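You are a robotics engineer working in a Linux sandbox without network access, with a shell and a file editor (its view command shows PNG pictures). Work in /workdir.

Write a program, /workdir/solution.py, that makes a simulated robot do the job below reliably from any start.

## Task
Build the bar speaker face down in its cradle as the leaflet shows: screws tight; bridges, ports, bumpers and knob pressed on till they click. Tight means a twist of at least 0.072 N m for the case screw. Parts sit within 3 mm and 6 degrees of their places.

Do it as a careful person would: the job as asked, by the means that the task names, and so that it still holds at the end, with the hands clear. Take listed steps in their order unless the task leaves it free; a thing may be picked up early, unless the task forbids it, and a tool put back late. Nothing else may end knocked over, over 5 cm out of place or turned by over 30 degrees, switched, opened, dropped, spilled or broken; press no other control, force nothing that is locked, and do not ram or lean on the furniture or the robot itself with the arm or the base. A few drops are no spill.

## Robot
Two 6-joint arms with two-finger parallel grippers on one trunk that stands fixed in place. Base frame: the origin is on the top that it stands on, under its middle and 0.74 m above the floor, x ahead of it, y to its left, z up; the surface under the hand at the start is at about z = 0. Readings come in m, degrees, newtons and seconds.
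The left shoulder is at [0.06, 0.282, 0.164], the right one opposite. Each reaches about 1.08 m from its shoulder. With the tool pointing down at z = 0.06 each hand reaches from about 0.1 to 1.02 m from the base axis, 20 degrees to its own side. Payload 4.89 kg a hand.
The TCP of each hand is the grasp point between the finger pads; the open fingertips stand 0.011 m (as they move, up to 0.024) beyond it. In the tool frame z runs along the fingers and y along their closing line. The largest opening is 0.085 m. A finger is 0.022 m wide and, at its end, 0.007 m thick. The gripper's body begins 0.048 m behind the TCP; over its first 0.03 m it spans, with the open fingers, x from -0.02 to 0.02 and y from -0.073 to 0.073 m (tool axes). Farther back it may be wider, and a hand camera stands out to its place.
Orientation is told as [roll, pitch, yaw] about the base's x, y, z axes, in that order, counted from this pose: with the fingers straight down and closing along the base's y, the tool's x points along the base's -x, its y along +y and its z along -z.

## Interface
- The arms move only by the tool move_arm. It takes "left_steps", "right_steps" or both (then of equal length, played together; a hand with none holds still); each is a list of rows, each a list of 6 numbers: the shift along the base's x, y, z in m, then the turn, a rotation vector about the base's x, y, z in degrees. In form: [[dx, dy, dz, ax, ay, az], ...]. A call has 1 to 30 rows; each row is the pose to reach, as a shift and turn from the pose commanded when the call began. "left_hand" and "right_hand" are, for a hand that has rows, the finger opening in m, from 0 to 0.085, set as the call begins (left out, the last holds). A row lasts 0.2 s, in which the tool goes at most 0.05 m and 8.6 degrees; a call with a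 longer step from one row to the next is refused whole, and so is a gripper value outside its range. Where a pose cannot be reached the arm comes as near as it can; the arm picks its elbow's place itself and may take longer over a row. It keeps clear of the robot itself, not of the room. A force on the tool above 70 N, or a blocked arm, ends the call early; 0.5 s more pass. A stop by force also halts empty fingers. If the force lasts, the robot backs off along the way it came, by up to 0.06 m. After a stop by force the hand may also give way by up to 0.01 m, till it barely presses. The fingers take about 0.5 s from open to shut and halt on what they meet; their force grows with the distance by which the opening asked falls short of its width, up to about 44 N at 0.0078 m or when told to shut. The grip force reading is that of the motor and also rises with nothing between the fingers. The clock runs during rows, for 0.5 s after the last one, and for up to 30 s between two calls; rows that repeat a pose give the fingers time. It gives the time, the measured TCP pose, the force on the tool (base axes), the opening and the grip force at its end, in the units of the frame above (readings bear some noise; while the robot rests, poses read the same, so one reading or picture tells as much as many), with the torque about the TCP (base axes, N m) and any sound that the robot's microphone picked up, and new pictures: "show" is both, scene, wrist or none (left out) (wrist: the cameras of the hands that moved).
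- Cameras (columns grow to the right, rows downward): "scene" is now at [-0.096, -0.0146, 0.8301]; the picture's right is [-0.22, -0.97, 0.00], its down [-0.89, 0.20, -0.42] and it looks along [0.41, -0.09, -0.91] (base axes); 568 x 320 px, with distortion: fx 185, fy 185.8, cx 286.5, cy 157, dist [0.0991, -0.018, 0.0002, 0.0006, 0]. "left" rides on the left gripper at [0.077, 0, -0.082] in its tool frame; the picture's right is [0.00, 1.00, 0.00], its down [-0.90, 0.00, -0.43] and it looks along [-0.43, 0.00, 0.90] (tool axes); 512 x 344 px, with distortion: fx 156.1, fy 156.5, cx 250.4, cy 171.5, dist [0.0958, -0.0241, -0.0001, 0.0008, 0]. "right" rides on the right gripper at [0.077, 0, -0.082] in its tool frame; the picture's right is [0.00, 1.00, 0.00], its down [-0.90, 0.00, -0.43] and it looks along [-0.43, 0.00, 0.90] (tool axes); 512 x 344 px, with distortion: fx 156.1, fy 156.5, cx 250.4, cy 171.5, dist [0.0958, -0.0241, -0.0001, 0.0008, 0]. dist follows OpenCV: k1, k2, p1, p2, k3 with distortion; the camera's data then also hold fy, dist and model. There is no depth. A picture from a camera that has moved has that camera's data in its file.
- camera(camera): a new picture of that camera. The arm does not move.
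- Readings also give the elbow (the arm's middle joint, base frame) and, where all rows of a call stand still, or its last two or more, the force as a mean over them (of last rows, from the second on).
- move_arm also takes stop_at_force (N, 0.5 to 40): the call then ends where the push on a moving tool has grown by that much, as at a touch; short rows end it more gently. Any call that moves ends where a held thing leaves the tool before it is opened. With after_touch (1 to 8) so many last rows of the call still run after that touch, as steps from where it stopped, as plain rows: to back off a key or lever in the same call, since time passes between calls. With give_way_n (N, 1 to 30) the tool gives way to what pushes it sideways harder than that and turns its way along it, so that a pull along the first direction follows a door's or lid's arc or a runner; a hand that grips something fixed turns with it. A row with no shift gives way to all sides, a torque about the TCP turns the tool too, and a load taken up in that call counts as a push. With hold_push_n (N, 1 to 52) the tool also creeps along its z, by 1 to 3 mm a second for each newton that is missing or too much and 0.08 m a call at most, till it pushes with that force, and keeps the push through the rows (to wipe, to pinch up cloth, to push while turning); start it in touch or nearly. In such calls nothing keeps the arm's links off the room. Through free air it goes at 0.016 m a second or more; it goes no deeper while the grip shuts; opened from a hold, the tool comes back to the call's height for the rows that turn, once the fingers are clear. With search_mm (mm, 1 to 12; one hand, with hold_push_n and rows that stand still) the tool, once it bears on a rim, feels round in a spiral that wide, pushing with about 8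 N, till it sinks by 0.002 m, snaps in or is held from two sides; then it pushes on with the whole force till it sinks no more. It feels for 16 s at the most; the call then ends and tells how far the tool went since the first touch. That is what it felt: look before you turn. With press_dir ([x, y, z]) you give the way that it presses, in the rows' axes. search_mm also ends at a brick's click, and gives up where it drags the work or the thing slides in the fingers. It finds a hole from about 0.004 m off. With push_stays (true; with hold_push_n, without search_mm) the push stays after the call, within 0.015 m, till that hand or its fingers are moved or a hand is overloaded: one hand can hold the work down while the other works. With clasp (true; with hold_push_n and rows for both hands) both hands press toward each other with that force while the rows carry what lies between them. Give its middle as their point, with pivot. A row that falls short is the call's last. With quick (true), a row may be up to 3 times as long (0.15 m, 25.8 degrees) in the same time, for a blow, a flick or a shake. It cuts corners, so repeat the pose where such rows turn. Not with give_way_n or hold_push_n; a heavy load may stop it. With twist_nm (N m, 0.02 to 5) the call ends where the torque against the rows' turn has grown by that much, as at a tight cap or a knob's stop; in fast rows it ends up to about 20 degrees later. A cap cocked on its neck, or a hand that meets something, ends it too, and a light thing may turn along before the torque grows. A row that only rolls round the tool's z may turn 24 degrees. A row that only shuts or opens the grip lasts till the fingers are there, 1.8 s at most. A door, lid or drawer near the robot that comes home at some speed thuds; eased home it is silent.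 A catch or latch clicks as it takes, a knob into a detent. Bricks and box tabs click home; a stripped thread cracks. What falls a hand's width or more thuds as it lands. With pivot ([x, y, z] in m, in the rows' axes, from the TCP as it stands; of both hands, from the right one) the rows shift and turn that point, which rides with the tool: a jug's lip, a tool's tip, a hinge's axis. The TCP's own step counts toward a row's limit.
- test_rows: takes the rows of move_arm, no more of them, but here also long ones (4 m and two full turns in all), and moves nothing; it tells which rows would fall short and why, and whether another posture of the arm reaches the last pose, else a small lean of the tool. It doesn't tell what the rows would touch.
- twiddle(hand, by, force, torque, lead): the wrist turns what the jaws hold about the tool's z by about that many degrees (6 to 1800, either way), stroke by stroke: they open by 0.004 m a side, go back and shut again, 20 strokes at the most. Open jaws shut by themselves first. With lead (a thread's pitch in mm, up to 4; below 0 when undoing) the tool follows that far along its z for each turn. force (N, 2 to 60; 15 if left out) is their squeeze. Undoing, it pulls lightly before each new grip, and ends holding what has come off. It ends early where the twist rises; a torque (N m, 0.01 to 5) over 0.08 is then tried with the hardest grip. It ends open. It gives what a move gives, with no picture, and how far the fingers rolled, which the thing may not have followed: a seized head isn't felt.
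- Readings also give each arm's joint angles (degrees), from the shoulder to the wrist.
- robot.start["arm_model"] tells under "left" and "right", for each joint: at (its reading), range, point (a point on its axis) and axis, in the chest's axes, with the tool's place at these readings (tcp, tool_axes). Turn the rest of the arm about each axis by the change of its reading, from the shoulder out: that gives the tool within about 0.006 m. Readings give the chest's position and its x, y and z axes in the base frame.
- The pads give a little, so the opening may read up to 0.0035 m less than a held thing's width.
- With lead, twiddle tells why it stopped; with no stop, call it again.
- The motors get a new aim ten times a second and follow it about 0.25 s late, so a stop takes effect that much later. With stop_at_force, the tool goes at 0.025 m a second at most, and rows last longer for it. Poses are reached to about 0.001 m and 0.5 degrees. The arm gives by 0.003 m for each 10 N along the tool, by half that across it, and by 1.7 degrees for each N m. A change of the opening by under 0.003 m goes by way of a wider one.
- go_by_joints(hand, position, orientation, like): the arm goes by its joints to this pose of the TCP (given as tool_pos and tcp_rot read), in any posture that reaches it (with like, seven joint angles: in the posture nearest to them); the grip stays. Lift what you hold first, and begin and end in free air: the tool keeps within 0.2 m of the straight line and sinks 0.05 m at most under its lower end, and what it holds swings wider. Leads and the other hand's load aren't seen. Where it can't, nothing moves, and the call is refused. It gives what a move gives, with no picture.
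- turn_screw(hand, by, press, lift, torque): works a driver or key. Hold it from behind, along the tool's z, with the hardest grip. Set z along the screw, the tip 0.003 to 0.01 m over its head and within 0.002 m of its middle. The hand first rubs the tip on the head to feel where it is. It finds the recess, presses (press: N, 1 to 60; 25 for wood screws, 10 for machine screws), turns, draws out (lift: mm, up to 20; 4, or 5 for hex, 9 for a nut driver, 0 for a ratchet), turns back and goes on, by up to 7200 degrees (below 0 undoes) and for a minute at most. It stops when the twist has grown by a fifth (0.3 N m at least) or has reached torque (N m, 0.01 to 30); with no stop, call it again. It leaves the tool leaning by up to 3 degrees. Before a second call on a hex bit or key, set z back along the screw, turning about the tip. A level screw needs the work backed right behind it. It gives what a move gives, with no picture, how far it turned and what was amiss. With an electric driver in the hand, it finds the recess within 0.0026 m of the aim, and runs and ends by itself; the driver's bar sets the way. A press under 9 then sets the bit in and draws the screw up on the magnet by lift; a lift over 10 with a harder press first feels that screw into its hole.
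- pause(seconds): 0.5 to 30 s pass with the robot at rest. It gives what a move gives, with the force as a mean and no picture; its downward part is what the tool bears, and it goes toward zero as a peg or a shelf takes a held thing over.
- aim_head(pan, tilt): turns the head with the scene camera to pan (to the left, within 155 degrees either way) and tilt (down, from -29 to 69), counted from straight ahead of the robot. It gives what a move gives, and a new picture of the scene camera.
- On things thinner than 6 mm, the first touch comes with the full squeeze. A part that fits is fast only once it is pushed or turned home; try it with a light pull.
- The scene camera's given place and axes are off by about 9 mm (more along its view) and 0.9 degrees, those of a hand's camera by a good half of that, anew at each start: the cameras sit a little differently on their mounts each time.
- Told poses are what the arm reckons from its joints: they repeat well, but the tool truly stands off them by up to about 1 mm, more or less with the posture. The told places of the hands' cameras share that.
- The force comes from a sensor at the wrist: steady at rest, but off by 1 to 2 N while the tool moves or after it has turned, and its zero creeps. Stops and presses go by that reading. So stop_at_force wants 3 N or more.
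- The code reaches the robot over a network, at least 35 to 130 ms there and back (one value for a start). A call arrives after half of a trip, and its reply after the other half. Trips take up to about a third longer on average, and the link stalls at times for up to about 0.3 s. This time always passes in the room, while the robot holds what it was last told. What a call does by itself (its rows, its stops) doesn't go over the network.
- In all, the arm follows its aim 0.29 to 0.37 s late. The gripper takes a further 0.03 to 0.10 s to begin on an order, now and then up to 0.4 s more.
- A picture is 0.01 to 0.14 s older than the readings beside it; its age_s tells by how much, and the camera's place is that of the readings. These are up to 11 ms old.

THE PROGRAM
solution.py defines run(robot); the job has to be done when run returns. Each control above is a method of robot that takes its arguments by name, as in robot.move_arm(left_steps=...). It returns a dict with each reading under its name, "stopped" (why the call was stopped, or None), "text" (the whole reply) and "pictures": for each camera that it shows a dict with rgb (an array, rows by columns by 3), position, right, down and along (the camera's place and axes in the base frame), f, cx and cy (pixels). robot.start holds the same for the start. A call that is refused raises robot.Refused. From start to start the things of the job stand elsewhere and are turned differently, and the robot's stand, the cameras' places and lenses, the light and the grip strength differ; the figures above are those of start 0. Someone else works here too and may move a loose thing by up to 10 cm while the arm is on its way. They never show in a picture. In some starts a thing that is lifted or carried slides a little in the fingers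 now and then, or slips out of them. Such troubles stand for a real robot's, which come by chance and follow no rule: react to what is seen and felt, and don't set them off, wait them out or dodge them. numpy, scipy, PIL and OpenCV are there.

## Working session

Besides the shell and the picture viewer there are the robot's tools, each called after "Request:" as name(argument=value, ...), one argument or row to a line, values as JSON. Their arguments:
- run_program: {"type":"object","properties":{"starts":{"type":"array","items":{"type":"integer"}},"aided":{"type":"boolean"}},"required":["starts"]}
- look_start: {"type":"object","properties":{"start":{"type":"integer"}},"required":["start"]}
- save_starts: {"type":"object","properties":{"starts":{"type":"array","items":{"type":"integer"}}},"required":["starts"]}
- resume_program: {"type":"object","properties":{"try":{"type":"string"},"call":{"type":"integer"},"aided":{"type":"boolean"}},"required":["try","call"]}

Start 0 reads:
t: 0.0
left_tool_pos: [0.549, 0.2853, 0.3066]
left_tcp_rot: [0.0, 0.0, 0.0]
left_wrist_force: [0.0, 0.0, 0.0]
left_moment: [0.0, 0.0, 0.0]
left_finger_gap: 0.0853
left_grasp_force: 0.1
left_joint angles: [0.1, -0.1, 0.0, 96.0, 95.9, 90.0, 0.0]
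left_elbow: [0.059, 0.4132, 0.5891]
right_tool_pos: [0.5357, -0.168, 0.2461]
right_tcp_rot: [0.0, -0.2, -0.1]
right_wrist_force: [0.0, 0.0, 0.0]
right_moment: [0.0, 0.0, 0.0]
right_finger_gap: 0.0853
right_grasp_force: 0.0
right_joint angles: [13.5, 5.6, 0.0, 99.0, 104.8, 90.0, 13.6]
right_elbow: [0.099, -0.403, 0.587]
chest position: [-0.0001, 0.0001, 0.164]
chest axes: [[1.0, -0.0002, 0.0], [0.0002, 1.0, 0.0], [0.0, 0.0, 1.0]]
head pan, tilt: [-12.8, 65.3]
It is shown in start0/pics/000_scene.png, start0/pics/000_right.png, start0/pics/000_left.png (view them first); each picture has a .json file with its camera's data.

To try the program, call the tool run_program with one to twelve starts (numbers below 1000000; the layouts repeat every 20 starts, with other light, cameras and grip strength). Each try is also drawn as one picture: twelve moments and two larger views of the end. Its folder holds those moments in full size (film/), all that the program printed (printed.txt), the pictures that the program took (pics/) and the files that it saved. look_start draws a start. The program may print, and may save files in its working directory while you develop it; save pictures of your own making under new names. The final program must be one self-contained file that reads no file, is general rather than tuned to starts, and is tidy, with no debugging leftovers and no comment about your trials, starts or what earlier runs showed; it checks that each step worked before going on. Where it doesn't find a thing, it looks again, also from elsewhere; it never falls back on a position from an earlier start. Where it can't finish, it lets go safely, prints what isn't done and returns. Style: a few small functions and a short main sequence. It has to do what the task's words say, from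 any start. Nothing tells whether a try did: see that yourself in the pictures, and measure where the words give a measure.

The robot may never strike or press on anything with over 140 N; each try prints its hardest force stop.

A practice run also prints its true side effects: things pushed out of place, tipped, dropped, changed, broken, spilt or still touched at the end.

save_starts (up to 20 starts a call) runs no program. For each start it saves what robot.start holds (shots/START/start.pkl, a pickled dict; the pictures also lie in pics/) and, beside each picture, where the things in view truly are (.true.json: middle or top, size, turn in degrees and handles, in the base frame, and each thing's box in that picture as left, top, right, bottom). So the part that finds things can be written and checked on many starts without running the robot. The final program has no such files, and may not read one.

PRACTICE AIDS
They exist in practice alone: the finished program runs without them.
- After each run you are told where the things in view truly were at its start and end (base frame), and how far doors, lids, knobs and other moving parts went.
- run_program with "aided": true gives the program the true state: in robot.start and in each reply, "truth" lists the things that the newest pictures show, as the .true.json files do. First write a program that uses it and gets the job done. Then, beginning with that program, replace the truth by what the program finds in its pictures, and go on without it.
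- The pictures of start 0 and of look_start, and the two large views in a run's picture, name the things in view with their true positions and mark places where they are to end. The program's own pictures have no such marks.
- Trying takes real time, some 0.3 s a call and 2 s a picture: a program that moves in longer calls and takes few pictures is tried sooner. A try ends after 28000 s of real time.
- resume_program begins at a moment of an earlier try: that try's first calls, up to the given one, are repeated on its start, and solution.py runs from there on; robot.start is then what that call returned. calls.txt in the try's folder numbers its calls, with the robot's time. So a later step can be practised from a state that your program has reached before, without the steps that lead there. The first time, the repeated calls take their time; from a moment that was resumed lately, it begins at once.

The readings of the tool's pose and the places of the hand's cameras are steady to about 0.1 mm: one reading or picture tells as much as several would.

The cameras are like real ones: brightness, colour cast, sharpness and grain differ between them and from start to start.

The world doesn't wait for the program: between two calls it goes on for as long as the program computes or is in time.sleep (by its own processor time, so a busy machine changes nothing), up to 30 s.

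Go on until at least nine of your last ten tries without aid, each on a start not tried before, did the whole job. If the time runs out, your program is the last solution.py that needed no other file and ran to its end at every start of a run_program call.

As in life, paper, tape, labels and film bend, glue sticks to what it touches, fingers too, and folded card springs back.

```bash
cd /workdir && ls -laR . | head -50 && cat start0/pics/*.json; nproc; free -g
```

```text
.:
total 16
drwxr-xr-x  4 agent agent 4096 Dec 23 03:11 .
drwxr-xr-x 22 root  root  4096 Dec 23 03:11 ..
drwxr-xr-x  2 agent agent 4096 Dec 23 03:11 pics
drwxr-xr-x  3 agent agent 4096 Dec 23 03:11 start0

./pics:
total 8
drwxr-xr-x 2 agent agent 4096 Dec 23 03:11 .
drwxr-xr-x 4 agent agent 4096 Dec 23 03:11 ..

./start0:
total 12
drwxr-xr-x 3 agent agent 4096 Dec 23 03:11 .
drwxr-xr-x 4 agent agent 4096 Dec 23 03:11 ..
drwxr-xr-x 2 agent agent 4096 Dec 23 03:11 pics

./start0/pics:
total 804
drwxr-xr-x 2 agent agent   4096 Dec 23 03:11 .
drwxr-xr-x 3 agent agent   4096 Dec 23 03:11 ..
-rw-r--r-- 1 agent agent    274 Jan  1  1970 000_left.json
-rw-r--r-- 1 agent agent 240826 Jan  1  1970 000_left.png
-rw-r--r-- 1 agent agent    275 Jan  1  1970 000_right.json
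-rw-r--r-- 1 agent agent 264643 Jan  1  1970 000_right.png
-rw-r--r-- 1 agent agent    275 Jan  1  1970 000_scene.json
-rw-r--r-- 1 agent agent 293248 Jan  1  1970 000_scene.png
{"position": [0.4736, 0.2854, 0.3873], "right": [0.002, 1.0, 0.0001], "down": [0.9024, -0.0019, 0.4307], "along": [0.4307, -0.0008, -0.9025], "f": 156.1, "cx": 250.4, "cy": 171.5, "fy": 156.5, "dist": [0.0958, -0.0241, -0.0001, 0.0008, 0], "model": "radial", "age_s": 0.021}{"position": [0.4585, -0.1673, 0.328], "right": [0.0031, 1.0, 0.0006], "down": [0.9012, -0.0031, 0.4333], "along": [0.4333, -0.0008, -0.9012], "f": 156.1, "cx": 250.4, "cy": 171.5, "fy": 156.5, "dist": [0.0958, -0.0241, -0.0001, 0.0008, 0], "model": "radial", "age_s": 0.036}{"position": [-0.096, -0.0146, 0.8301], "right": [-0.222, -0.975, 0.0], "down": [-0.8859, 0.2017, -0.4177], "along": [0.4073, -0.0928, -0.9086], "f": 185.0, "cx": 286.5, "cy": 157.0, "fy": 185.8, "dist": [0.0991, -0.018, 0.0002, 0.0006, 0], "model": "radial", "age_s": 0.028}2
               total        used        free      shared  buff/cache   available
Mem:               3           0           3           0           0           3
Swap:              0           0           0
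```

View /workdir/start0/pics/000_scene.png

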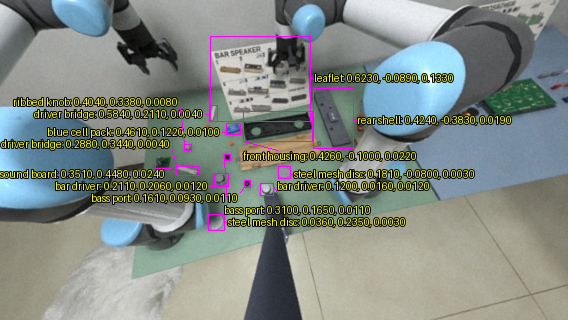

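View /workdir/start0/pics/000_right.png

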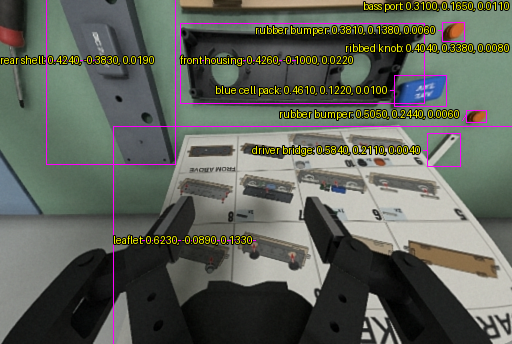

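View /workdir/start0/pics/000_left.png

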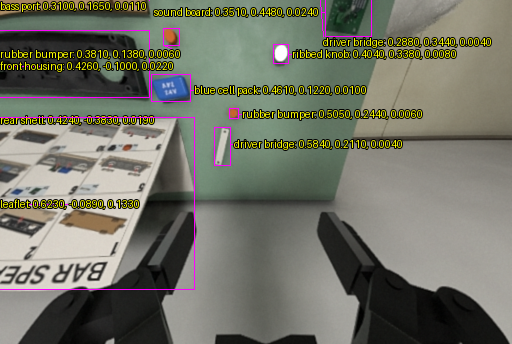

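Request:
save_starts(
  starts=[0,1,2,3,4,5,6,7,8,9,10,11,12,13,14,15,16,17,18,19],
)

```text
shots/0: start.pkl, pics/000_scene.true.json, pics/000_right.true.json, pics/000_left.true.json
shots/1: start.pkl, pics/000_scene.true.json, pics/000_right.true.json, pics/000_left.true.json
shots/2: start.pkl, pics/000_scene.true.json, pics/000_right.true.json, pics/000_left.true.json
shots/3: start.pkl, pics/000_scene.true.json, pics/000_right.true.json, pics/000_left.true.json
shots/4: start.pkl, pics/000_scene.true.json, pics/000_right.true.json, pics/000_left.true.json
shots/5: start.pkl, pics/000_scene.true.json, pics/000_right.true.json, pics/000_left.true.json
shots/6: start.pkl, pics/000_scene.true.json, pics/000_right.true.json, pics/000_left.true.json
shots/7: start.pkl, pics/000_scene.true.json, pics/000_right.true.json, pics/000_left.true.json
shots/8: start.pkl, pics/000_scene.true.json, pics/000_right.true.json, pics/000_left.true.json
shots/9: start.pkl, pics/000_scene.true.json, pics/000_right.true.json, pics/000_left.true.json
shots/10: start.pkl, pics/000_scene.true.json, pics/000_right.true.json, pics/000_left.true.json
shots/11: start.pkl, pics/000_scene.true.json, pics/000_right.true.json, pics/000_left.true.json
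shots/12: start.pkl, pics/000_scene.true.json, pics/000_right.true.json, pics/000_left.true.json
shots/13: start.pkl, pics/000_scene.true.json, pics/000_right.true.json, pics/000_left.true.json
shots/14: start.pkl, pics/000_scene.true.json, pics/000_right.true.json, pics/000_left.true.json
shots/15: start.pkl, pics/000_scene.true.json, pics/000_right.true.json, pics/000_left.true.json
shots/16: start.pkl, pics/000_scene.true.json, pics/000_right.true.json, pics/000_left.true.json
shots/17: start.pkl, pics/000_scene.true.json, pics/000_right.true.json, pics/000_left.true.json
shots/18: start.pkl, pics/000_scene.true.json, pics/000_right.true.json, pics/000_left.true.json
shots/19: start.pkl, pics/000_scene.true.json, pics/000_right.true.json, pics/000_left.true.json
```

Request:
look_start(
  start=1,
)

```text
t: 0.0
left_tool_pos: [0.5383, 0.1576, 0.2988]
left_tcp_rot: [0.0, 0.0, 0.0]
left_wrist_force: [0.0, 0.0, 0.0]
left_moment: [0.0, 0.0, 0.0]
left_finger_gap: 0.0852
left_grasp_force: 0.0
left_joint angles: [14.5, 5.3, 0.0, 91.5, 96.8, 90.0, 14.6]
left_elbow: [0.0969, 0.403, 0.587]
right_tool_pos: [0.5077, -0.2399, 0.2537]
right_tcp_rot: [0.0, -0.1, 0.0]
right_wrist_force: [0.0, 0.0, 0.0]
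right_moment: [0.0, 0.0, 0.0]
right_finger_gap: 0.0852
right_grasp_force: 0.0
right_joint angles: [5.8, -2.3, 0.0, 106.1, 103.8, 90.0, 5.9]
right_elbow: [0.042, -0.415, 0.5891]
chest position: [-0.0, 0.0001, 0.1642]
chest axes: [[1.0, -0.0002, 0.0], [0.0002, 1.0, 0.0], [0.0, 0.0, 1.0]]
head pan, tilt: [-3.3, 63.2]
pictures: runs/002_start1/pics/000_scene.png, runs/002_start1/pics/000_right.png, runs/002_start1/pics/000_left.png
```

```bash
cd /workdir && ls shots/0 shots/0/pics && cat shots/0/pics/000_scene.true.json; echo; python3 -c "
import pickle
d=pickle.load(open('shots/0/start.pkl','rb'))
for k,v in d.items():
    if k=='pictures':
        for c,p in v.items(): print(c,{a:(b if a!='rgb' else b.shape) for a,b in p.items()})
    else: print(k,repr(v))
"; python3 -V; pip list 2>/dev/null
```

```text
shots/0:
pics
start.pkl

shots/0/pics:
000_left.json
000_left.png
000_left.true.json
000_right.json
000_right.png
000_right.true.json
000_scene.json
000_scene.png
000_scene.true.json
{"time_s": 0.0, "things": [{"name": "front housing", "centre": [0.426, -0.1, 0.022], "size": [0.34, 0.09, 0.043], "yaw": -91.0, "tilt": 0, "foot_top_z": [0.0, 0.043], "box": [243, 111, 312, 141]}, {"name": "steel mesh disc", "centre": [0.181, -0.08, 0.003], "size": [0.055, 0.055, 0.006], "yaw": -77.0, "tilt": 0, "foot_top_z": [0.0, 0.006], "box": [278, 166, 290, 178]}, {"name": "bar driver", "centre": [0.211, 0.206, 0.012], "size": [0.055, 0.055, 0.024], "yaw": 142.0, "tilt": 0, "foot_top_z": [0.0, 0.024], "box": [214, 173, 228, 186]}, {"name": "steel mesh disc", "centre": [0.036, 0.235, 0.003], "size": [0.055, 0.055, 0.006], "yaw": 91.0, "tilt": 0, "foot_top_z": [0.0, 0.006], "box": [208, 214, 224, 230]}, {"name": "bar driver", "centre": [0.12, 0.016, 0.012], "size": [0.055, 0.055, 0.024],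 "yaw": 86.0, "tilt": 0, "foot_top_z": [0.0, 0.024], "box": [260, 183, 273, 195]}, {"name": "blue cell pack", "centre": [0.461, 0.122, 0.01], "size": [0.065, 0.037, 0.019], "yaw": -80.0, "tilt": 0, "foot_top_z": [0.0, 0.019], "box": [226, 123, 240, 134]}, {"name": "sound board", "centre": [0.351, 0.448, 0.024], "size": [0.048, 0.058, 0.048], "yaw": -8.0, "tilt": 0, "foot_top_z": [0.0, 0.048], "box": [155, 155, 171, 168]}, {"name": "rear shell", "centre": [0.424, -0.383, 0.019], "size": [0.34, 0.09, 0.038], "yaw": 0.0, "tilt": 0, "foot_top_z": [0.0, 0.038], "box": [313, 88, 353, 148]}, {"name": "driver bridge", "centre": [0.288, 0.344, 0.004], "size": [0.094, 0.016, 0.008], "yaw": 59.0, "tilt": 0, "foot_top_z": [0.0, 0.008], "box": [176, 166, 198, 175]}, {"name": "driver bridge", "centre": [0.584, 0.211, 0.004], "size": [0.094, 0.016, 0.008], "yaw": -16.0, "tilt": 0, "foot_top_z": [0.0, 0.008], "box": [209, 105, 217, 121]}, {"name": "bass port", "centre": [0.161, 0.093, 0.011], "size": [0.027, 0.027, 0.022], "yaw": 3.0, "tilt": 0, "foot_top_z": [0.0, 0.022], "box": [244, 180, 250, 187]}, {"name": "rubber bumper", "centre": [0.505, 0.244, 0.006], "size": [0.02, 0.02, 0.012], "yaw": 114.0, "tilt": 0, "foot_top_z": [0.0, 0.012]}, {"name": "bass port", "centre": [0.31, 0.165, 0.011], "size": [0.027, 0.027, 0.022], "yaw": 58.0, "tilt": 0, "foot_top_z": [0.0, 0.022], "box": [224, 154, 230, 160]}, {"name": "rubber bumper", "centre": [0.381, 0.138, 0.006], "size": [0.02, 0.02, 0.012], "yaw": 153.0, "tilt": 0, "foot_top_z": [0.0, 0.012]}, {"name": "ribbed knob", "centre": [0.404, 0.338, 0.008], "size": [0.026, 0.026, 0.015], "yaw": 106.0, "tilt": 0, "foot_top_z": [0.0, 0.015], "box": [184, 144, 191, 150]}, {"name": "leaflet", "centre": [0.623, -0.089, 0.133], "size": [0.42, 0.193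, 0.265], "yaw": -88.0, "tilt": 0, "foot_top_z": [0.0, 0.265], "box": [210, 36, 310, 121]}]}
stopped None
text 't: 0.0\nleft_tool_pos: [0.549, 0.2853, 0.3066]\nleft_tcp_rot: [0.0, 0.0, 0.0]\nleft_wrist_force: [0.0, 0.0, 0.0]\nleft_moment: [0.0, 0.0, 0.0]\nleft_finger_gap: 0.0853\nleft_grasp_force: 0.1\nleft_joint angles: [0.1, -0.1, 0.0, 96.0, 95.9, 90.0, 0.0]\nleft_elbow: [0.059, 0.4132, 0.5891]\nright_tool_pos: [0.5357, -0.168, 0.2461]\nright_tcp_rot: [0.0, -0.2, -0.1]\nright_wrist_force: [0.0, 0.0, 0.0]\nright_moment: [0.0, 0.0, 0.0]\nright_finger_gap: 0.0853\nright_grasp_force: 0.0\nright_joint angles: [13.5, 5.6, 0.0, 99.0, 104.8, 90.0, 13.6]\nright_elbow: [0.099, -0.403, 0.587]\nchest position: [-0.0001, 0.0001, 0.164]\nchest axes: [[1.0, -0.0002, 0.0], [0.0002, 1.0, 0.0], [0.0, 0.0, 1.0]]\nhead pan, tilt: [-12.8, 65.3]'
t 0.0
left_tool_pos [0.549, 0.2853, 0.3066]
left_tcp_rot [0.0, 0.0, 0.0]
left_wrist_force [0.0, 0.0, 0.0]
left_moment [0.0, 0.0, 0.0]
left_finger_gap 0.0853
left_grasp_force 0.1
left_joint angles [0.1, -0.1, 0.0, 96.0, 95.9, 90.0, 0.0]
left_elbow [0.059, 0.4132, 0.5891]
right_tool_pos [0.5357, -0.168, 0.2461]
right_tcp_rot [0.0, -0.2, -0.1]
right_wrist_force [0.0, 0.0, 0.0]
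right_moment [0.0, 0.0, 0.0]
right_finger_gap 0.0853
right_grasp_force 0.0
right_joint angles [13.5, 5.6, 0.0, 99.0, 104.8, 90.0, 13.6]
right_elbow [0.099, -0.403, 0.587]
chest position [-0.0001, 0.0001, 0.164]
chest axes [[1.0, -0.0002, 0.0], [0.0002, 1.0, 0.0], [0.0, 0.0, 1.0]]
head pan, tilt [-12.8, 65.3]
scene {'position': array([-0.096 , -0.0146,  0.8301]), 'right': array([-0.222, -0.975,  0.   ]), 'down': array([-0.8859,  0.2017, -0.4177]), 'along': array([ 0.4073, -0.0928, -0.9086]), 'f': 185.0, 'cx': 286.5, 'cy': 157.0, 'fy': 185.8, 'dist': array([ 0.0991, -0.018 ,  0.0002,  0.0006,  0.    ]), 'model': 'radial', 'age_s': 0.028, 'rgb': (320, 568, 3)}
right {'position': array([ 0.4585, -0.1673,  0.328 ]), 'right': array([3.1e-03, 1.0e+00, 6.0e-04]), 'down': array([ 0.9012, -0.0031,  0.4333]), 'along': array([ 4.333e-01, -8.000e-04, -9.012e-01]), 'f': 156.1, 'cx': 250.4, 'cy': 171.5, 'fy': 156.5, 'dist': array([ 0.0958, -0.0241, -0.0001,  0.0008,  0.    ]), 'model': 'radial', 'age_s': 0.036, 'rgb': (344, 512, 3)}
left {'position': array([0.4736, 0.2854, 0.3873]), 'right': array([2.e-03, 1.e+00, 1.e-04]), 'down': array([ 0.9024, -0.0019,  0.4307]), 'along': array([ 4.307e-01, -8.000e-04, -9.025e-01]), 'f': 156.1, 'cx': 250.4, 'cy': 171.5, 'fy': 156.5, 'dist': array([ 0.0958, -0.0241, -0.0001,  0.0008,  0.    ]), 'model': 'radial', 'age_s': 0.021, 'rgb': (344, 512, 3)}
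arm_model {'left': {'at': [0.05, -0.1, 0.0, 96.01, 95.89, 89.99, 0.02], 'range': [[-170.0, 170.0], [-95.0, 112.0], [0.0, 0.0], [2.0, 164.0], [-66.0, 273.0], [-170.0, 170.0], [-175.0, 175.0]], 'point': [[0.06, 0.42, 0.0], [0.0599, 0.282, 0.0], [0.0599, 0.282, 0.0], [0.0592, 0.413, 0.425], [0.4492, 0.4127, 0.3847], [0.449, 0.2857, 0.3847], [0.549, 0.2856, 0.2846]], 'axis': [[0.0, 0.0, -1.0], [0.0009, 1.0, 0.0], [0.0, 0.0, 0.0], [0.0009, 1.0, 0.0], [-0.0009, -1.0, 0.0], [1.0, -0.0009, -0.0003], [0.0003, 0.0002, 1.0]], 'slides': [False, False, False, False, False, False, False], 'tcp': [0.549, 0.2855, 0.1426], 'tool_axes': [[-1.0, 0.0005, 0.0003], [0.0005, 1.0, -0.0002], [-0.0003, -0.0002, -1.0]]}, 'right': {'at': [13.54, 5.62, 0.0, 99.02, 104.8, 90.04, 13.63], 'range': [[-170.0, 170.0], [-95.0, 112.0], [0.0, 0.0], [2.0, 164.0], [-66.0, 273.0], [-170.0, 170.0], [-175.0, 175.0]], 'point': [[0.06, -0.42, 0.0], [0.0277, -0.2858, 0.0], [0.0277, -0.2858, 0.0], [0.0988, -0.4035, 0.423], [0.4675, -0.3146, 0.3239], [0.4378, -0.1912, 0.3239], [0.5353, -0.1678, 0.2242]], 'axis': [[0.0, 0.0, 1.0], [-0.2342, 0.9722, 0.0], [0.0, 0.0, 0.0], [-0.2342, 0.9722, 0.0], [0.2342, -0.9722, 0.0], [-0.9722, -0.2342, -0.0028], [0.0029, -0.0001, -1.0]], 'slides': [False, False, False, False, False, False, False], 'tcp': [0.5357, -0.1678, 0.0822], 'tool_axes': [[-1.0, 0.0015, -0.0029], [0.0015, 1.0, -0.0001], [0.0029, -0.0001, -1.0]]}}
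Python 3.13.15
```

View /workdir/runs/002_start1/pics/000_scene.png

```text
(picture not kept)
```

```bash
cd /workdir && mkdir -p v tools && python3 -c "
import numpy, scipy, cv2, PIL
print(numpy.__version__, scipy.__version__, cv2.__version__, PIL.__version__)
import json,glob
for s in range(20):
    th={}
    for c in ['scene','left','right']:
        for t in json.load(open(f'shots/{s}/pics/000_{c}.true.json'))['things']:
            th[(t['name'],tuple(t['centre']))]=t
    print('---',s)
    for k in sorted(th):
        t=th[k]
        ex={a:b for a,b in t.items() if a not in('name','centre','size','yaw','tilt','foot_top_z','box')}
        if s<4 or ex: print(' ',t['name'],t['centre'],t['size'],t['yaw'],t['tilt'],ex)
import pickle
ims=[pickle.load(open(f'shots/{s}/start.pkl','rb'))['pictures']['scene']['rgb'] for s in range(20)]
im=numpy.vstack([numpy.hstack(ims[i*3:i*3+3]) for i in range(4)])
cv2.imwrite('v/a.png',im[...,::-1])
"; python3 -c "import importlib.metadata as m; print([d.name for d in m.distributions()])"; which gcc cc g++ clang
```

```text
2.3.5 1.16.1 4.12.0 12.3.0
--- 0
  bar driver [0.12, 0.016, 0.012] [0.055, 0.055, 0.024] 86.0 0 {}
  bar driver [0.211, 0.206, 0.012] [0.055, 0.055, 0.024] 142.0 0 {}
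  bass port [0.161, 0.093, 0.011] [0.027, 0.027, 0.022] 3.0 0 {}
  bass port [0.31, 0.165, 0.011] [0.027, 0.027, 0.022] 58.0 0 {}
  blue cell pack [0.461, 0.122, 0.01] [0.065, 0.037, 0.019] -80.0 0 {}
  driver bridge [0.288, 0.344, 0.004] [0.094, 0.016, 0.008] 59.0 0 {}
  driver bridge [0.584, 0.211, 0.004] [0.094, 0.016, 0.008] -16.0 0 {}
  front housing [0.426, -0.1, 0.022] [0.34, 0.09, 0.043] -91.0 0 {}
  leaflet [0.623, -0.089, 0.133] [0.42, 0.193, 0.265] -88.0 0 {}
  rear shell [0.424, -0.383, 0.019] [0.34, 0.09, 0.038] 0.0 0 {}
  ribbed knob [0.404, 0.338, 0.008] [0.026, 0.026, 0.015] 106.0 0 {}
  rubber bumper [0.381, 0.138, 0.006] [0.02, 0.02, 0.012] 153.0 0 {}
  rubber bumper [0.505, 0.244, 0.006] [0.02, 0.02, 0.012] 114.0 0 {}
  sound board [0.351, 0.448, 0.024] [0.048, 0.058, 0.048] -8.0 0 {}
  steel mesh disc [0.036, 0.235, 0.003] [0.055, 0.055, 0.006] 91.0 0 {}
  steel mesh disc [0.181, -0.08, 0.003] [0.055, 0.055, 0.006] -77.0 0 {}
--- 1
  bar driver [0.346, 0.443, 0.012] [0.055, 0.055, 0.024] -96.0 0 {}
  bar driver [0.657, 0.248, 0.012] [0.055, 0.055, 0.024] 95.0 0 {}
  bass port [0.136, 0.031, 0.011] [0.027, 0.027, 0.022] -107.0 0 {}
  bass port [0.232, 0.324, 0.011] [0.027, 0.027, 0.022] 102.0 0 {}
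  blue cell pack [0.298, 0.197, 0.01] [0.065, 0.037, 0.019] 84.0 0 {}
  case screw [0.318, -0.483, 0.01] [0.009, 0.009, 0.02] -7.0 0 {}
  driver bridge [0.217, 0.196, 0.004] [0.094, 0.016, 0.008] -85.0 0 {}
  driver bridge [0.473, 0.177, 0.004] [0.094, 0.016, 0.008] 129.0 0 {}
  front housing [0.447, -0.067, 0.022] [0.34, 0.09, 0.043] -90.0 0 {}
  rear shell [0.37, -0.37, 0.019] [0.34, 0.09, 0.038] 0.0 0 {}
  ribbed knob [0.536, 0.263, 0.008] [0.026, 0.026, 0.015] -14.0 0 {}
  rubber bumper [0.334, 0.338, 0.006] [0.02, 0.02, 0.012] 109.0 0 {}
  rubber bumper [0.384, 0.311, 0.006] [0.02, 0.02, 0.012] 11.0 0 {}
  sound board [0.368, 0.212, 0.024] [0.048, 0.058, 0.048] -11.0 0 {}
  steel mesh disc [0.132, 0.285, 0.003] [0.055, 0.055, 0.006] -19.0 0 {}
  steel mesh disc [0.148, 0.169, 0.003] [0.055, 0.055, 0.006] 139.0 0 {}
--- 2
  bar driver [0.086, -0.122, 0.012] [0.055, 0.055, 0.024] 67.0 0 {}
  bar driver [0.239, 0.211, 0.012] [0.055, 0.055, 0.024] -90.0 0 {}
  bass port [0.07, 0.2, 0.011] [0.027, 0.027, 0.022] 37.0 0 {}
  bass port [0.183, 0.392, 0.011] [0.027, 0.027, 0.022] -98.0 0 {}
  blue cell pack [0.342, 0.149, 0.01] [0.065, 0.037, 0.019] -95.0 0 {}
  cross screwdriver [0.343, -0.552, 0.015] [0.204, 0.034, 0.031] 13.0 0 {'handles': [[0.288, -0.565, 0.015]]}
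  driver bridge [0.477, 0.161, 0.004] [0.094, 0.016, 0.008] 110.0 0 {}
  driver bridge [0.629, 0.149, 0.004] [0.094, 0.016, 0.008] -132.0 0 {}
  front housing [0.383, -0.15, 0.022] [0.34, 0.09, 0.043] -97.0 0 {}
  leaflet [0.57, -0.141, 0.133] [0.42, 0.193, 0.265] -93.0 0 {}
  rear shell [0.382, -0.446, 0.019] [0.34, 0.09, 0.038] 180.0 0 {}
  ribbed knob [0.245, 0.38, 0.008] [0.026, 0.026, 0.015] 32.0 0 {}
  rubber bumper [0.255, 0.307, 0.006] [0.02, 0.02, 0.012] 166.0 0 {}
  rubber bumper [0.28, 0.118, 0.006] [0.02, 0.02, 0.012] -142.0 0 {}
  sound board [0.34, 0.259, 0.024] [0.048, 0.058, 0.048] 174.0 0 {}
  steel mesh disc [0.106, 0.064, 0.003] [0.055, 0.055, 0.006] -83.0 0 {}
--- 3
  bar driver [0.158, 0.125, 0.012] [0.055, 0.055, 0.024] 143.0 0 {}
  bar driver [0.379, 0.346, 0.012] [0.055, 0.055, 0.024] -157.0 0 {}
  bass port [0.273, 0.261, 0.011] [0.027, 0.027, 0.022] -180.0 0 {}
  blue cell pack [0.584, 0.315, 0.01] [0.065, 0.037, 0.019] 87.0 0 {}
  cross screwdriver [0.461, -0.379, 0.015] [0.204, 0.034, 0.031] -25.0 0 {'handles': [[0.409, -0.355, 0.015]]}
  driver bridge [0.454, 0.458, 0.004] [0.094, 0.016, 0.008] 46.0 0 {}
  driver bridge [0.56, 0.435, 0.004] [0.094, 0.016, 0.008] 89.0 0 {}
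  front housing [0.434, -0.021, 0.022] [0.34, 0.09, 0.043] 94.0 0 {}
  leaflet [0.629, 0.02, 0.133] [0.42, 0.193, 0.265] -90.0 0 {}
  rear shell [0.403, -0.258, 0.019] [0.34, 0.09, 0.038] 0.0 0 {}
  ribbed knob [0.195, 0.204, 0.008] [0.026, 0.026, 0.015] 77.0 0 {}
  rubber bumper [0.318, 0.57, 0.006] [0.02, 0.02, 0.012] -71.0 0 {}
  sound board [0.411, 0.229, 0.024] [0.048, 0.058, 0.048] -152.0 0 {}
  steel mesh disc [0.02, 0.19, 0.003] [0.055, 0.055, 0.006] -81.0 0 {}
--- 4
--- 5
--- 6
--- 7
--- 8
--- 9
--- 10
--- 11
--- 12
--- 13
--- 14
--- 15
--- 16
--- 17
--- 18
--- 19
['opencv-python-headless', 'PyOpenGL', 'scipy', 'pillow', 'fsspec', 'numpy', 'absl-py', 'glfw', 'mujoco', 'etils', 'typing_extensions', 'importlib_resources', 'zipp']which: no gcc in (/usr/local/sbin:/usr/local/bin:/usr/sbin:/usr/bin:/sbin:/bin)
which: no cc in (/usr/local/sbin:/usr/local/bin:/usr/sbin:/usr/bin:/sbin:/bin)
which: no g++ in (/usr/local/sbin:/usr/local/bin:/usr/sbin:/usr/bin:/sbin:/bin)
which: no clang in (/usr/local/sbin:/usr/local/bin:/usr/sbin:/usr/bin:/sbin:/bin)
```

View /workdir/v/a.png

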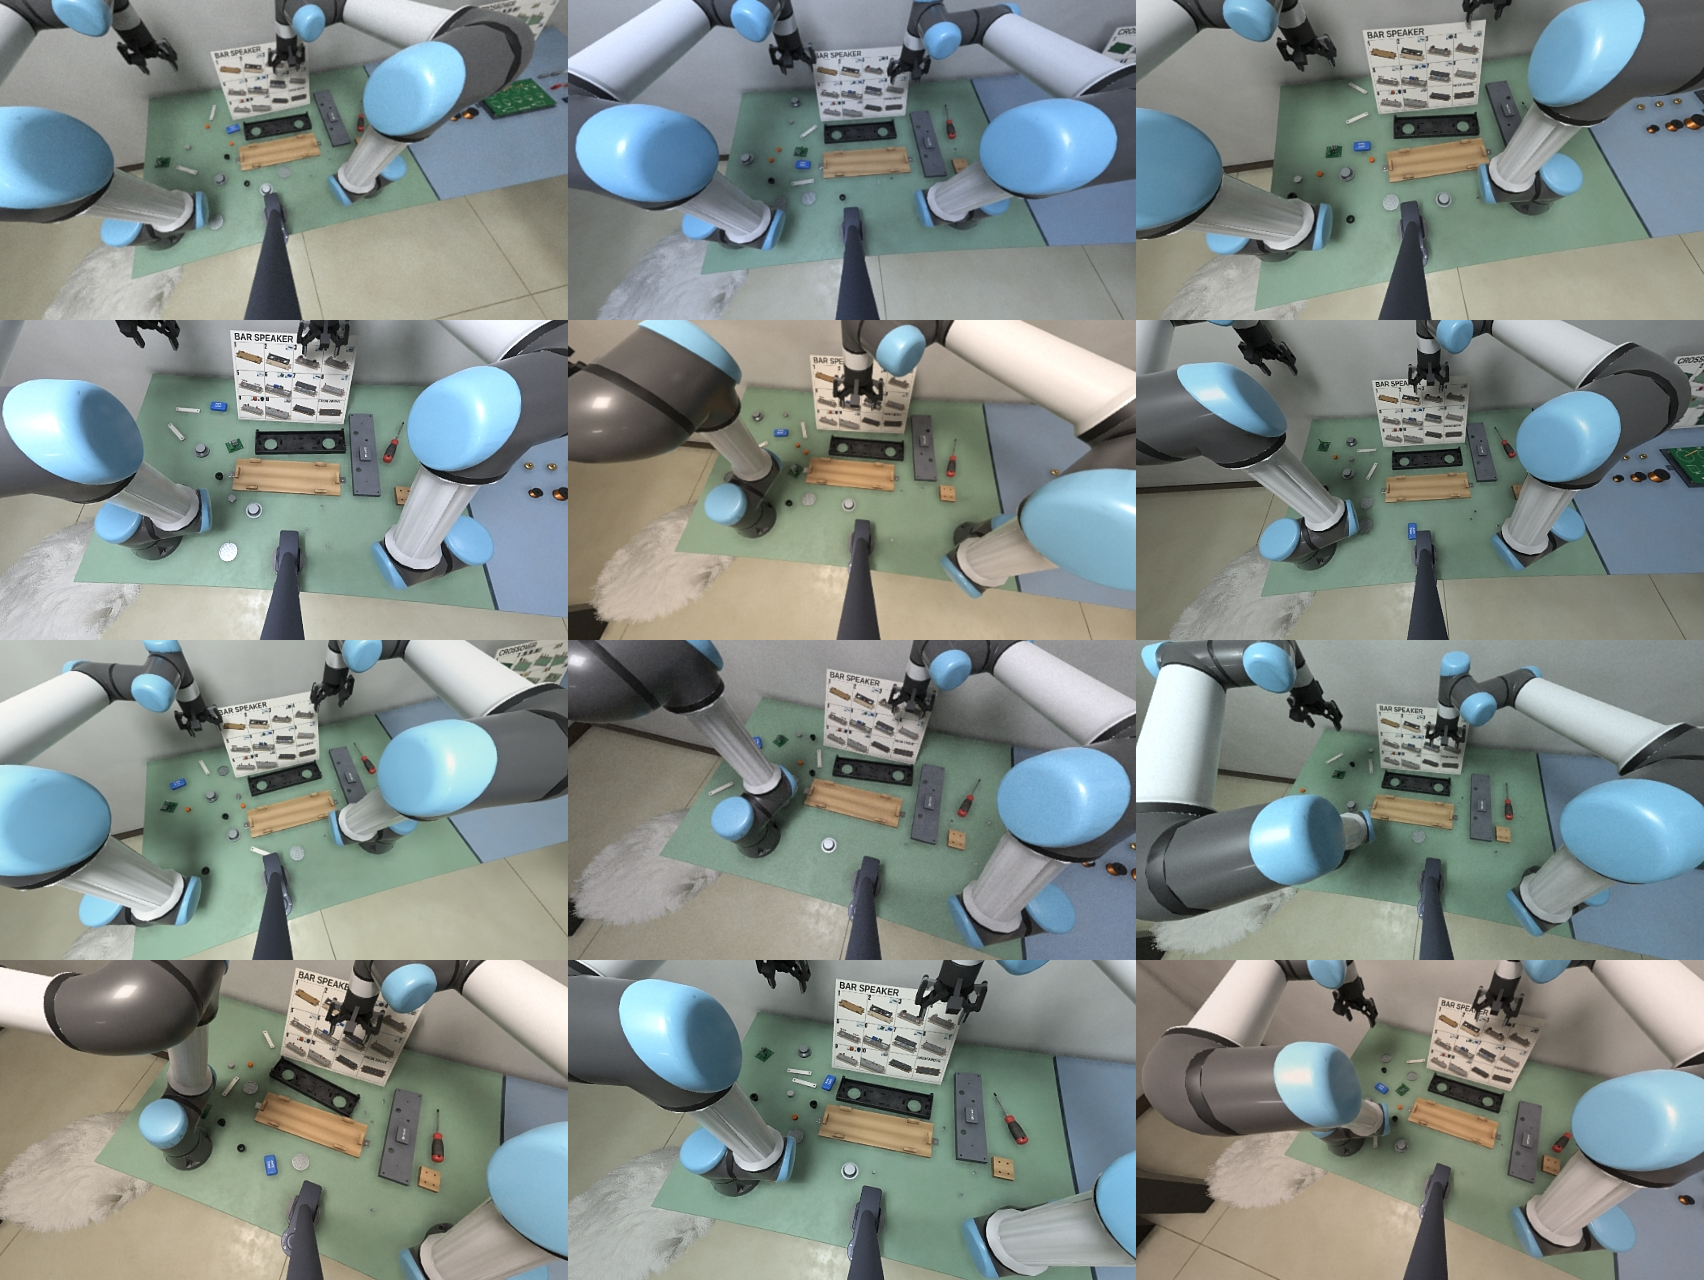

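```bash
cd /workdir && mkdir -p dev && cat > dev/base.py <<'EOF'
import numpy as np, cv2, pickle, time, os
from scipy.spatial.transform import Rotation as Rot

DOWN = np.diag([-1.0, 1.0, -1.0])

def rpy(r=0, p=0, y=0):
    return Rot.from_euler('xyz', [r, p, y], degrees=True).as_matrix() @ DOWN

class Bot:
    def __init__(s, robot):
        s.r = robot
        s.last = robot.start
        s.n = 0
        s.cmd = {h: s.pose(h) for h in ('left', 'right')}
    def pose(s, h):
        return np.array(s.last[h + '_tool_pos']), rpy(*s.last[h + '_tcp_rot'])
    def force(s, h):
        return np.array(s.last[h + '_wrist_force'])
    def move(s, h, p=None, R=None, grip=None, step=0.045, turn=8.0, extra=0, verbose=False, **kw):
        p0, R0 = s.cmd[h]
        p = p0 if p is None else np.array(p, float)
        R = R0 if R is None else R
        rv = Rot.from_matrix(R @ R0.T).as_rotvec(degrees=True)
        n = max(1, int(np.ceil(max(np.linalg.norm(p - p0) / step, np.linalg.norm(rv) / turn))))
        if n + extra > 30:
            s.move(h, (p + p0) / 2, Rot.from_rotvec(rv / 2, degrees=True).as_matrix() @ R0, grip, step, turn, **kw)
            if s.last['stopped']:
                return s.last
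            return s.move(h, p, R, None, step, turn, extra, verbose, **kw)
        rows = [list(np.r_[p - p0, rv] * min(1, (i + 1) / n)) for i in range(n + extra)]
        a = {h + '_steps': [[float(x) for x in r] for r in rows]}
        if grip is not None:
            a[h + '_hand'] = float(grip)
        s.last = s.r.move_arm(**a, **kw)
        s.cmd[h] = (p, R)
        if s.last['stopped'] or 'hold_push_n' in kw or 'give_way_n' in kw:
            s.cmd[h] = s.pose(h)
        err = np.linalg.norm(s.pose(h)[0] - p)
        if verbose or s.last['stopped'] or err > 0.003:
            print('MOVE', h, np.round(p, 4), kw, 'err', round(err, 4))
            s.tell(h)
        return s.last
    def tell(s, h):
        o = 'left' if h == 'right' else 'right'
        print('   ' + ' | '.join(l for l in s.last['text'].split('\n') if not l.startswith((o + '_', 'chest', 'head', h + '_elbow'))).replace(h + '_', ''))
    def snap(s, cam, name=None):
        r = s.r.camera(camera=cam)
        pic = r['pictures'][cam]
        s.n += 1
        name = name or 'p%03d' % s.n
        d = dict(pic); d['truth'] = r.get('truth'); d['read'] = {k: v for k, v in s.last.items() if k not in ('pictures', 'truth', 'arm_model')}; d['cam'] = cam
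        pickle.dump(d, open(name + '.pkl', 'wb'))
        s.truth = r.get('truth')
        return pic
EOF
cat > dev/e1.py <<'EOF'

def run(robot):
    b = Bot(robot)
    print(robot.start.keys())
    print(robot.start.get('truth'))
    h = 'right'
    b.move('left', [0.45, 0.40, 0.3])
    R = rpy(0, -45, 0)
    up = np.array([0.454, 0, 0.891]); nrm = np.array([-0.891, 0, 0.454])
    for j, v in enumerate((0.23, 0.15, 0.08)):
        ys = (-0.235, -0.138, -0.04, 0.06)
        for i, y in list(enumerate(ys))[::(1 if j % 2 == 0 else -1)]:
            c = np.array([0.527, y, 0.0]) + v * up + 0.135 * nrm
            p = c - R @ np.array([0.077, 0, -0.082])
            b.move(h, p, R, verbose=(i == 0), extra=1)
            b.snap(h, f'leaf{j}{i}')
    b.move(h, [0.40, -0.1, 0.22], rpy())
    for k, (x, y, z) in enumerate([(0.45, -0.1, 0.12), (0.34, -0.1, 0.12), (0.34, -0.2, 0.07), (0.34, 0.0, 0.07), (0.45, -0.0, 0.08), (0.45, -0.2, 0.08), (0.45, -0.38, 0.12), (0.38, -0.38, 0.07), (0.55, -0.38, 0.07), (0.45, -0.5, 0.12), (0.3, -0.5, 0.08)]):
        b.move(h, [x, y, z], rpy(), extra=1)
        b.snap(h, f'top{k}')
    r = robot.camera(camera='scene')
    print(r.keys(), r['text'], r.get('truth'))
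EOF
cat dev/base.py dev/e1.py > solution.py
```

```text
(no output)
```

Request:
run_program(
  starts=[0],
  aided=true,
)

```text
start 0: the program ran to its end; ended at 45 s after 49 calls; force stops 0; side effects: none; picture: runs/003_start0/film.png
truly, at the start (base frame, m): front housing middle [0.426, -0.1, 0.022], turned -91.0 degrees; steel mesh disc middle [0.181, -0.08, 0.003], turned -77.0 degrees; bar driver middle [0.211, 0.206, 0.012], turned 142.0 degrees; steel mesh disc middle [0.036, 0.235, 0.003], turned 91.0 degrees; bar driver middle [0.12, 0.016, 0.012], turned 86.0 degrees; blue cell pack middle [0.461, 0.122, 0.01], turned -80.0 degrees; sound board middle [0.351, 0.448, 0.024], turned -8.0 degrees; rear shell middle [0.424, -0.383, 0.019], turned 0.0 degrees; driver bridge middle [0.288, 0.344, 0.004], turned 59.0 degrees; driver bridge middle [0.584, 0.211, 0.004], turned -16.0 degrees; bass port middle [0.161, 0.093, 0.011], turned 3.0 degrees; rubber bumper middle [0.505, 0.244, 0.006], turned 114.0 degrees; bass port middle [0.31, 0.165, 0.011], turned 58.0 degrees; rubber bumper middle [0.381, 0.138, 0.006], turned 153.0 degrees; ribbed knob middle [0.404, 0.338, 0.008], turned 106.0 degrees; leaflet middle [0.623, -0.089, 0.133], turned -88.0 degrees
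truly, at the end (base frame, m): front housing middle [0.426, -0.1, 0.022], turned -91.0 degrees; steel mesh disc middle [0.181, -0.08, 0.003], turned -77.0 degrees; bar driver middle [0.211, 0.206, 0.012], turned 142.0 degrees; steel mesh disc middle [0.036, 0.235, 0.003], turned 91.0 degrees; bar driver middle [0.12, 0.016, 0.012], turned 86.0 degrees; blue cell pack middle [0.461, 0.122, 0.01], turned -80.0 degrees; sound board middle [0.351, 0.448, 0.024], turned -8.0 degrees; rear shell middle [0.424, -0.383, 0.019], turned 0.0 degrees; driver bridge middle [0.288, 0.344, 0.004], turned 59.0 degrees; driver bridge middle [0.584, 0.211, 0.004], turned -16.0 degrees; case screw middle [0.155, -0.582, 0.01], turned 60.0 degrees; case screw middle [0.232, -0.308, 0.01], turned 172.0 degrees; case screw middle [0.193, -0.3, 0.01], turned -170.0 degrees; bass port middle [0.161, 0.093, 0.011], turned 3.0 degrees; rubber bumper middle [0.505, 0.244, 0.006], turned 114.0 degrees; bass port middle [0.31, 0.165, 0.011], turned 58.0 degrees
0.18, 0.16] | finger_gap: 0.0853 | grasp_force: 0.0 | joint angles: [8.7, 13.1, 0.0, 139.4, 197.3, 96.1, 6.1] | right joints allow a turn about the tool's z of: [160.0, -180.0]
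dict_keys(['stopped', 'text', 'taken', 'truth', 'pictures']) taken [{'name': 'front housing', 'centre': [0.426, -0.1, 0.022], 'size': [0.34, 0.09, 0.043], 'yaw': -91.0, 'tilt': 0, 'foot_top_z': [0.0, 0.043]}, {'name': 'steel mesh disc', 'centre': [0.181, -0.08, 0.003], 'size': [0.055, 0.055, 0.006], 'yaw': -77.0, 'tilt': 0, 'foot_top_z': [0.0, 0.006]}, {'name': 'bar driver', 'centre': [0.211, 0.206, 0.012], 'size': [0.055, 0.055, 0.024], 'yaw': 142.0, 'tilt': 0, 'foot_top_z': [0.0, 0.024]}, {'name': 'steel mesh disc', 'centre': [0.036, 0.235, 0.003], 'size': [0.055, 0.055, 0.006], 'yaw': 91.0, 'tilt': 0, 'foot_top_z': [0.0, 0.006]}, {'name': 'bar driver', 'centre': [0.12, 0.016, 0.012], 'size': [0.055, 0.055, 0.024], 'yaw': 86.0, 'tilt': 0, 'foot_top_z': [0.0, 0.024]}, {'name': 'blue cell pack', 'centre': [0.461, 0.122, 0.01], 'size': [0.065, 0.037, 0.019], 'yaw': -80.0, 'tilt': 0, 'foot_top_z': [0.0, 0.019]}, {'name': 'sound board', 'centre': [0.351, 0.448, 0.024], 'size': [0.048, 0.058, 0.048], 'yaw': -8.0, 'tilt': 0, 'foot_top_z': [0.0, 0.048]}, {'name': 'rear shell', 'centre': [0.424, -0.383, 0.019], 'size': [0.34, 0.09, 0.038], 'yaw': 0.0, 'tilt': 0, 'foot_top_z': [0.0, 0.038]}, {'name': 'driver bridge', 'centre': [0.288, 0.344, 0.004], 'size': [0.094, 0.016, 0.008], 'yaw': 59.0, 'tilt': 0, 'foot_top_z': [0.0, 0.008]}, {'name': 'driver bridge', 'centre': [0.584, 0.211, 0.004], 'size': [0.094, 0.016, 0.008], 'yaw': -16.0, 'tilt': 0, 'foot_top_z': [0.0, 0.008]}, {'name': 'case screw', 'centre': [0.155, -0.582, 0.01], 'size': [0.009, 0.009, 0.02], 'yaw': 60.0, 'tilt': 0, 'foot_top_z': [0.0, 0.02]}, {'name': 'case screw', 'centre': [0.232, -0.308, 0.01], 'size': [0.009, 0.009, 0.02], 'yaw': 172.0, 'tilt': 0, 'foot_top_z': [0.0, 0.02]}, {'name': 'case screw', 'centre': [0.193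, -0.3, 0.01], 'size': [0.009, 0.009, 0.02], 'yaw': -170.0, 'tilt': 0, 'foot_top_z': [0.0, 0.02]}, {'name': 'bass port', 'centre': [0.161, 0.093, 0.011], 'size': [0.027, 0.027, 0.022], 'yaw': 3.0, 'tilt': 0, 'foot_top_z': [0.0, 0.022]}, {'name': 'rubber bumper', 'centre': [0.505, 0.244, 0.006], 'size': [0.02, 0.02, 0.012], 'yaw': 114.0, 'tilt': 0, 'foot_top_z': [0.0, 0.012]}, {'name': 'bass port', 'centre': [0.31, 0.165, 0.011], 'size': [0.027, 0.027, 0.022], 'yaw': 58.0, 'tilt': 0, 'foot_top_z': [0.0, 0.022]}]
```

```bash
cd /workdir; ls runs/003_start0 runs/003_start0/pics | head -120; cut -c1-600 runs/003_start0/printed.txt; head -20 runs/003_start0/calls.txt
cat > tools/mont.py <<'EOF'
import sys,cv2,pickle,numpy as np
# usage: mont.py out cols scale [flip] [crop=x0,y0,x1,y1] files
out,cols,scale=sys.argv[1],int(sys.argv[2]),float(sys.argv[3])
fs=sys.argv[4:]; flip='flip' in fs; crop=None; gam=1
for f in fs:
    if f.startswith('crop='): crop=[int(x) for x in f[5:].split(',')]
    if f.startswith('gam='): gam=float(f[4:])
fs=[f for f in fs if f!='flip' and '=' not in f]
ims=[]
for f in fs:
    im=pickle.load(open(f,'rb'))['rgb'][...,::-1] if f.endswith('.pkl') else cv2.imread(f)
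    if crop: im=im[crop[1]:crop[3],crop[0]:crop[2]]
    if flip: im=im[::-1,::-1]
    im=cv2.resize(np.ascontiguousarray(im),None,fx=scale,fy=scale,interpolation=cv2.INTER_CUBIC if scale>=1 else cv2.INTER_AREA)
    if gam!=1: im=(255*(im/255.)**gam).astype(np.uint8)
    cv2.putText(im,f.split('/')[-1][:-4],(3,14),0,0.5,(0,255,255),1)
    ims.append(im)
H=max(i.shape[0] for i in ims);W=max(i.shape[1] for i in ims)
ims=[np.pad(i,((0,H-i.shape[0]),(0,W-i.shape[1]),(0,0))) for i in ims]
while len(ims)%cols: ims.append(np.zeros_like(ims[0]))
cv2.imwrite(out,np.vstack([np.hstack(ims[i:i+cols]) for i in range(0,len(ims),cols)]))
EOF
python3 tools/mont.py v/a.png 3 1 flip runs/003_start0/leaf*.pkl
```

```text
runs/003_start0:
calls.txt
film
film.png
leaf00.pkl
leaf01.pkl
leaf02.pkl
leaf03.pkl
leaf10.pkl
leaf11.pkl
leaf12.pkl
leaf13.pkl
leaf20.pkl
leaf21.pkl
leaf22.pkl
leaf23.pkl
pics
printed.txt
solution.py
top0.pkl
top1.pkl
top10.pkl
top2.pkl
top3.pkl
top4.pkl
top5.pkl
top6.pkl
top7.pkl
top8.pkl
top9.pkl

runs/003_start0/pics:
000_left.json
000_left.png
000_right.json
000_right.png
000_scene.json
000_scene.png
003_right.json
003_right.png
006_right.json
006_right.png
008_right.json
008_right.png
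010_right.json
010_right.png
012_right.json
012_right.png
015_right.json
015_right.png
017_right.json
017_right.png
020_right.json
020_right.png
022_right.json
022_right.png
024_right.json
024_right.png
026_right.json
026_right.png
029_right.json
029_right.png
033_right.json
033_right.png
035_right.json
035_right.png
037_right.json
037_right.png
040_right.json
040_right.png
042_right.json
042_right.png
044_right.json
044_right.png
047_right.json
047_right.png
049_right.json
049_right.png
051_right.json
051_right.png
054_right.json
054_right.png
056_right.json
056_right.png
057_scene.json
057_scene.png
dict_keys(['stopped', 'text', 't', 'left_tool_pos', 'left_tcp_rot', 'left_wrist_force', 'left_moment', 'left_finger_gap', 'left_grasp_force', 'left_joint angles', 'left_elbow', 'right_tool_pos', 'right_tcp_rot', 'right_wrist_force', 'right_moment', 'right_finger_gap', 'right_grasp_force', 'right_joint angles', 'right_elbow', 'chest position', 'chest axes', 'head pan, tilt', 'truth', 'pictures', 'arm_model'])
[{'name': 'front housing', 'centre': [0.426, -0.1, 0.022], 'size': [0.34, 0.09, 0.043], 'yaw': -91.0, 'tilt': 0, 'foot_top_z': [0.0, 0.043]}, {'name': 'steel mesh disc', 'centre': [0.181, -0.08, 0.003], 'size': [0.055, 0.055, 0.006], 'yaw': -77.0, 'tilt': 0, 'foot_top_z': [0.0, 0.006]}, {'name': 'bar driver', 'centre': [0.211, 0.206, 0.012], 'size': [0.055, 0.055, 0.024], 'yaw': 142.0, 'tilt': 0, 'foot_top_z': [0.0, 0.024]}, {'name': 'steel mesh disc', 'centre': [0.036, 0.235, 0.003], 'size': [0.055, 0.055, 0.006], 'yaw': 91.0, 'tilt': 0, 'foot_top_z': [0.0, 0.006]}, {'name': 'bar driver', 'ce
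MOVE right [ 0.6236 -0.235   0.2627] {} err 0.0003
   t: 3.8 | tool_pos: [0.6234, -0.235, 0.2629] | tcp_rot: [-0.1, -45.1, 0.2] | wrist_force: [-0.5, -1.2, 1.0] | moment: [0.11, 0.05, 0.14] | finger_gap: 0.0853 | grasp_force: 0.0 | joint angles: [7.2, 2.7, 0.0, 122.3, 169.9, 95.0, 5.0] | right joints allow a turn about the tool's z of: [170.0, -180.0]
MOVE right [ 0.5872 -0.235   0.1914] {} err 0.0003
   t: 15.6 | tool_pos: [0.5875, -0.2351, 0.1913] | tcp_rot: [0.0, -45.1, 0.1] | wrist_force: [0.2, -0.8, 0.9] | moment: [0.09, 0.1, 0.1] | finger_gap: 0.0853 | grasp_force: 0.0 | joint angles: [7.9, 6.5, 0.0, 132.1, 183.5, 95.5, 5.5] | right joints allow a turn about the tool's z of: [170.0, -180.0]
MOVE right [ 0.5555 -0.235   0.129 ] {} err 0.0005
   t: 17.1 | tool_pos: [0.5551, -0.2347, 0.1293] | tcp_rot: [-0.1, -45.1, 0.1] | wrist_force: [0.7, -1.2, 1.3] | moment: [0.12, 0.18, 0.16] | finger_gap: 0.0853 | grasp_force: 0.0 | joint angles: [8.7, 13.1, 0.0, 139.4, 197.3, 96.1, 6.1] | right joints allow a turn about the tool's z of: [160.0, -180.0]
dict_keys(['stopped', 'text', 'taken', 'truth', 'pictures']) taken [{'name': 'front housing', 'centre': [0.426, -0.1, 0.022], 'size': [0.34, 0.09, 0.043], 'yaw': -91.0, 'tilt': 0, 'foot_top_z': [0.0, 0.043]}, {'name': 'steel mesh disc', 'centre': [0.181, -0.08, 0.003], 'size': [0.055, 0.055, 0.006], 'yaw': -77.0, 'tilt': 0, 'foot_top_z': [0.0, 0.006]}, {'name': 'bar driver', 'centre': [0.211, 0.206, 0.012], 'size': [0.055, 0.055, 0.024], 'yaw': 142.0, 'tilt': 0, 'foot_top_z': [0.0, 0.024]}, {'name': 'steel mesh disc', 'centre': [0.036, 0.235, 0.003], 'size': [0.055, 0.055, 0.006], 'yaw': 91.0,
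1 1.6 s move_arm
2 3.8 s move_arm
3 3.9 s camera
4 5.5 s move_arm
5 5.6 s camera
6 7.2 s move_arm
7 7.3 s camera
8 8.9 s move_arm
9 9.0 s camera
10 10.4 s move_arm
11 10.6 s camera
12 12.2 s move_arm
13 12.3 s camera
14 13.9 s move_arm
15 14.0 s camera
16 15.6 s move_arm
17 15.7 s camera
18 17.1 s move_arm
19 17.2 s camera
20 18.8 s move_arm
```

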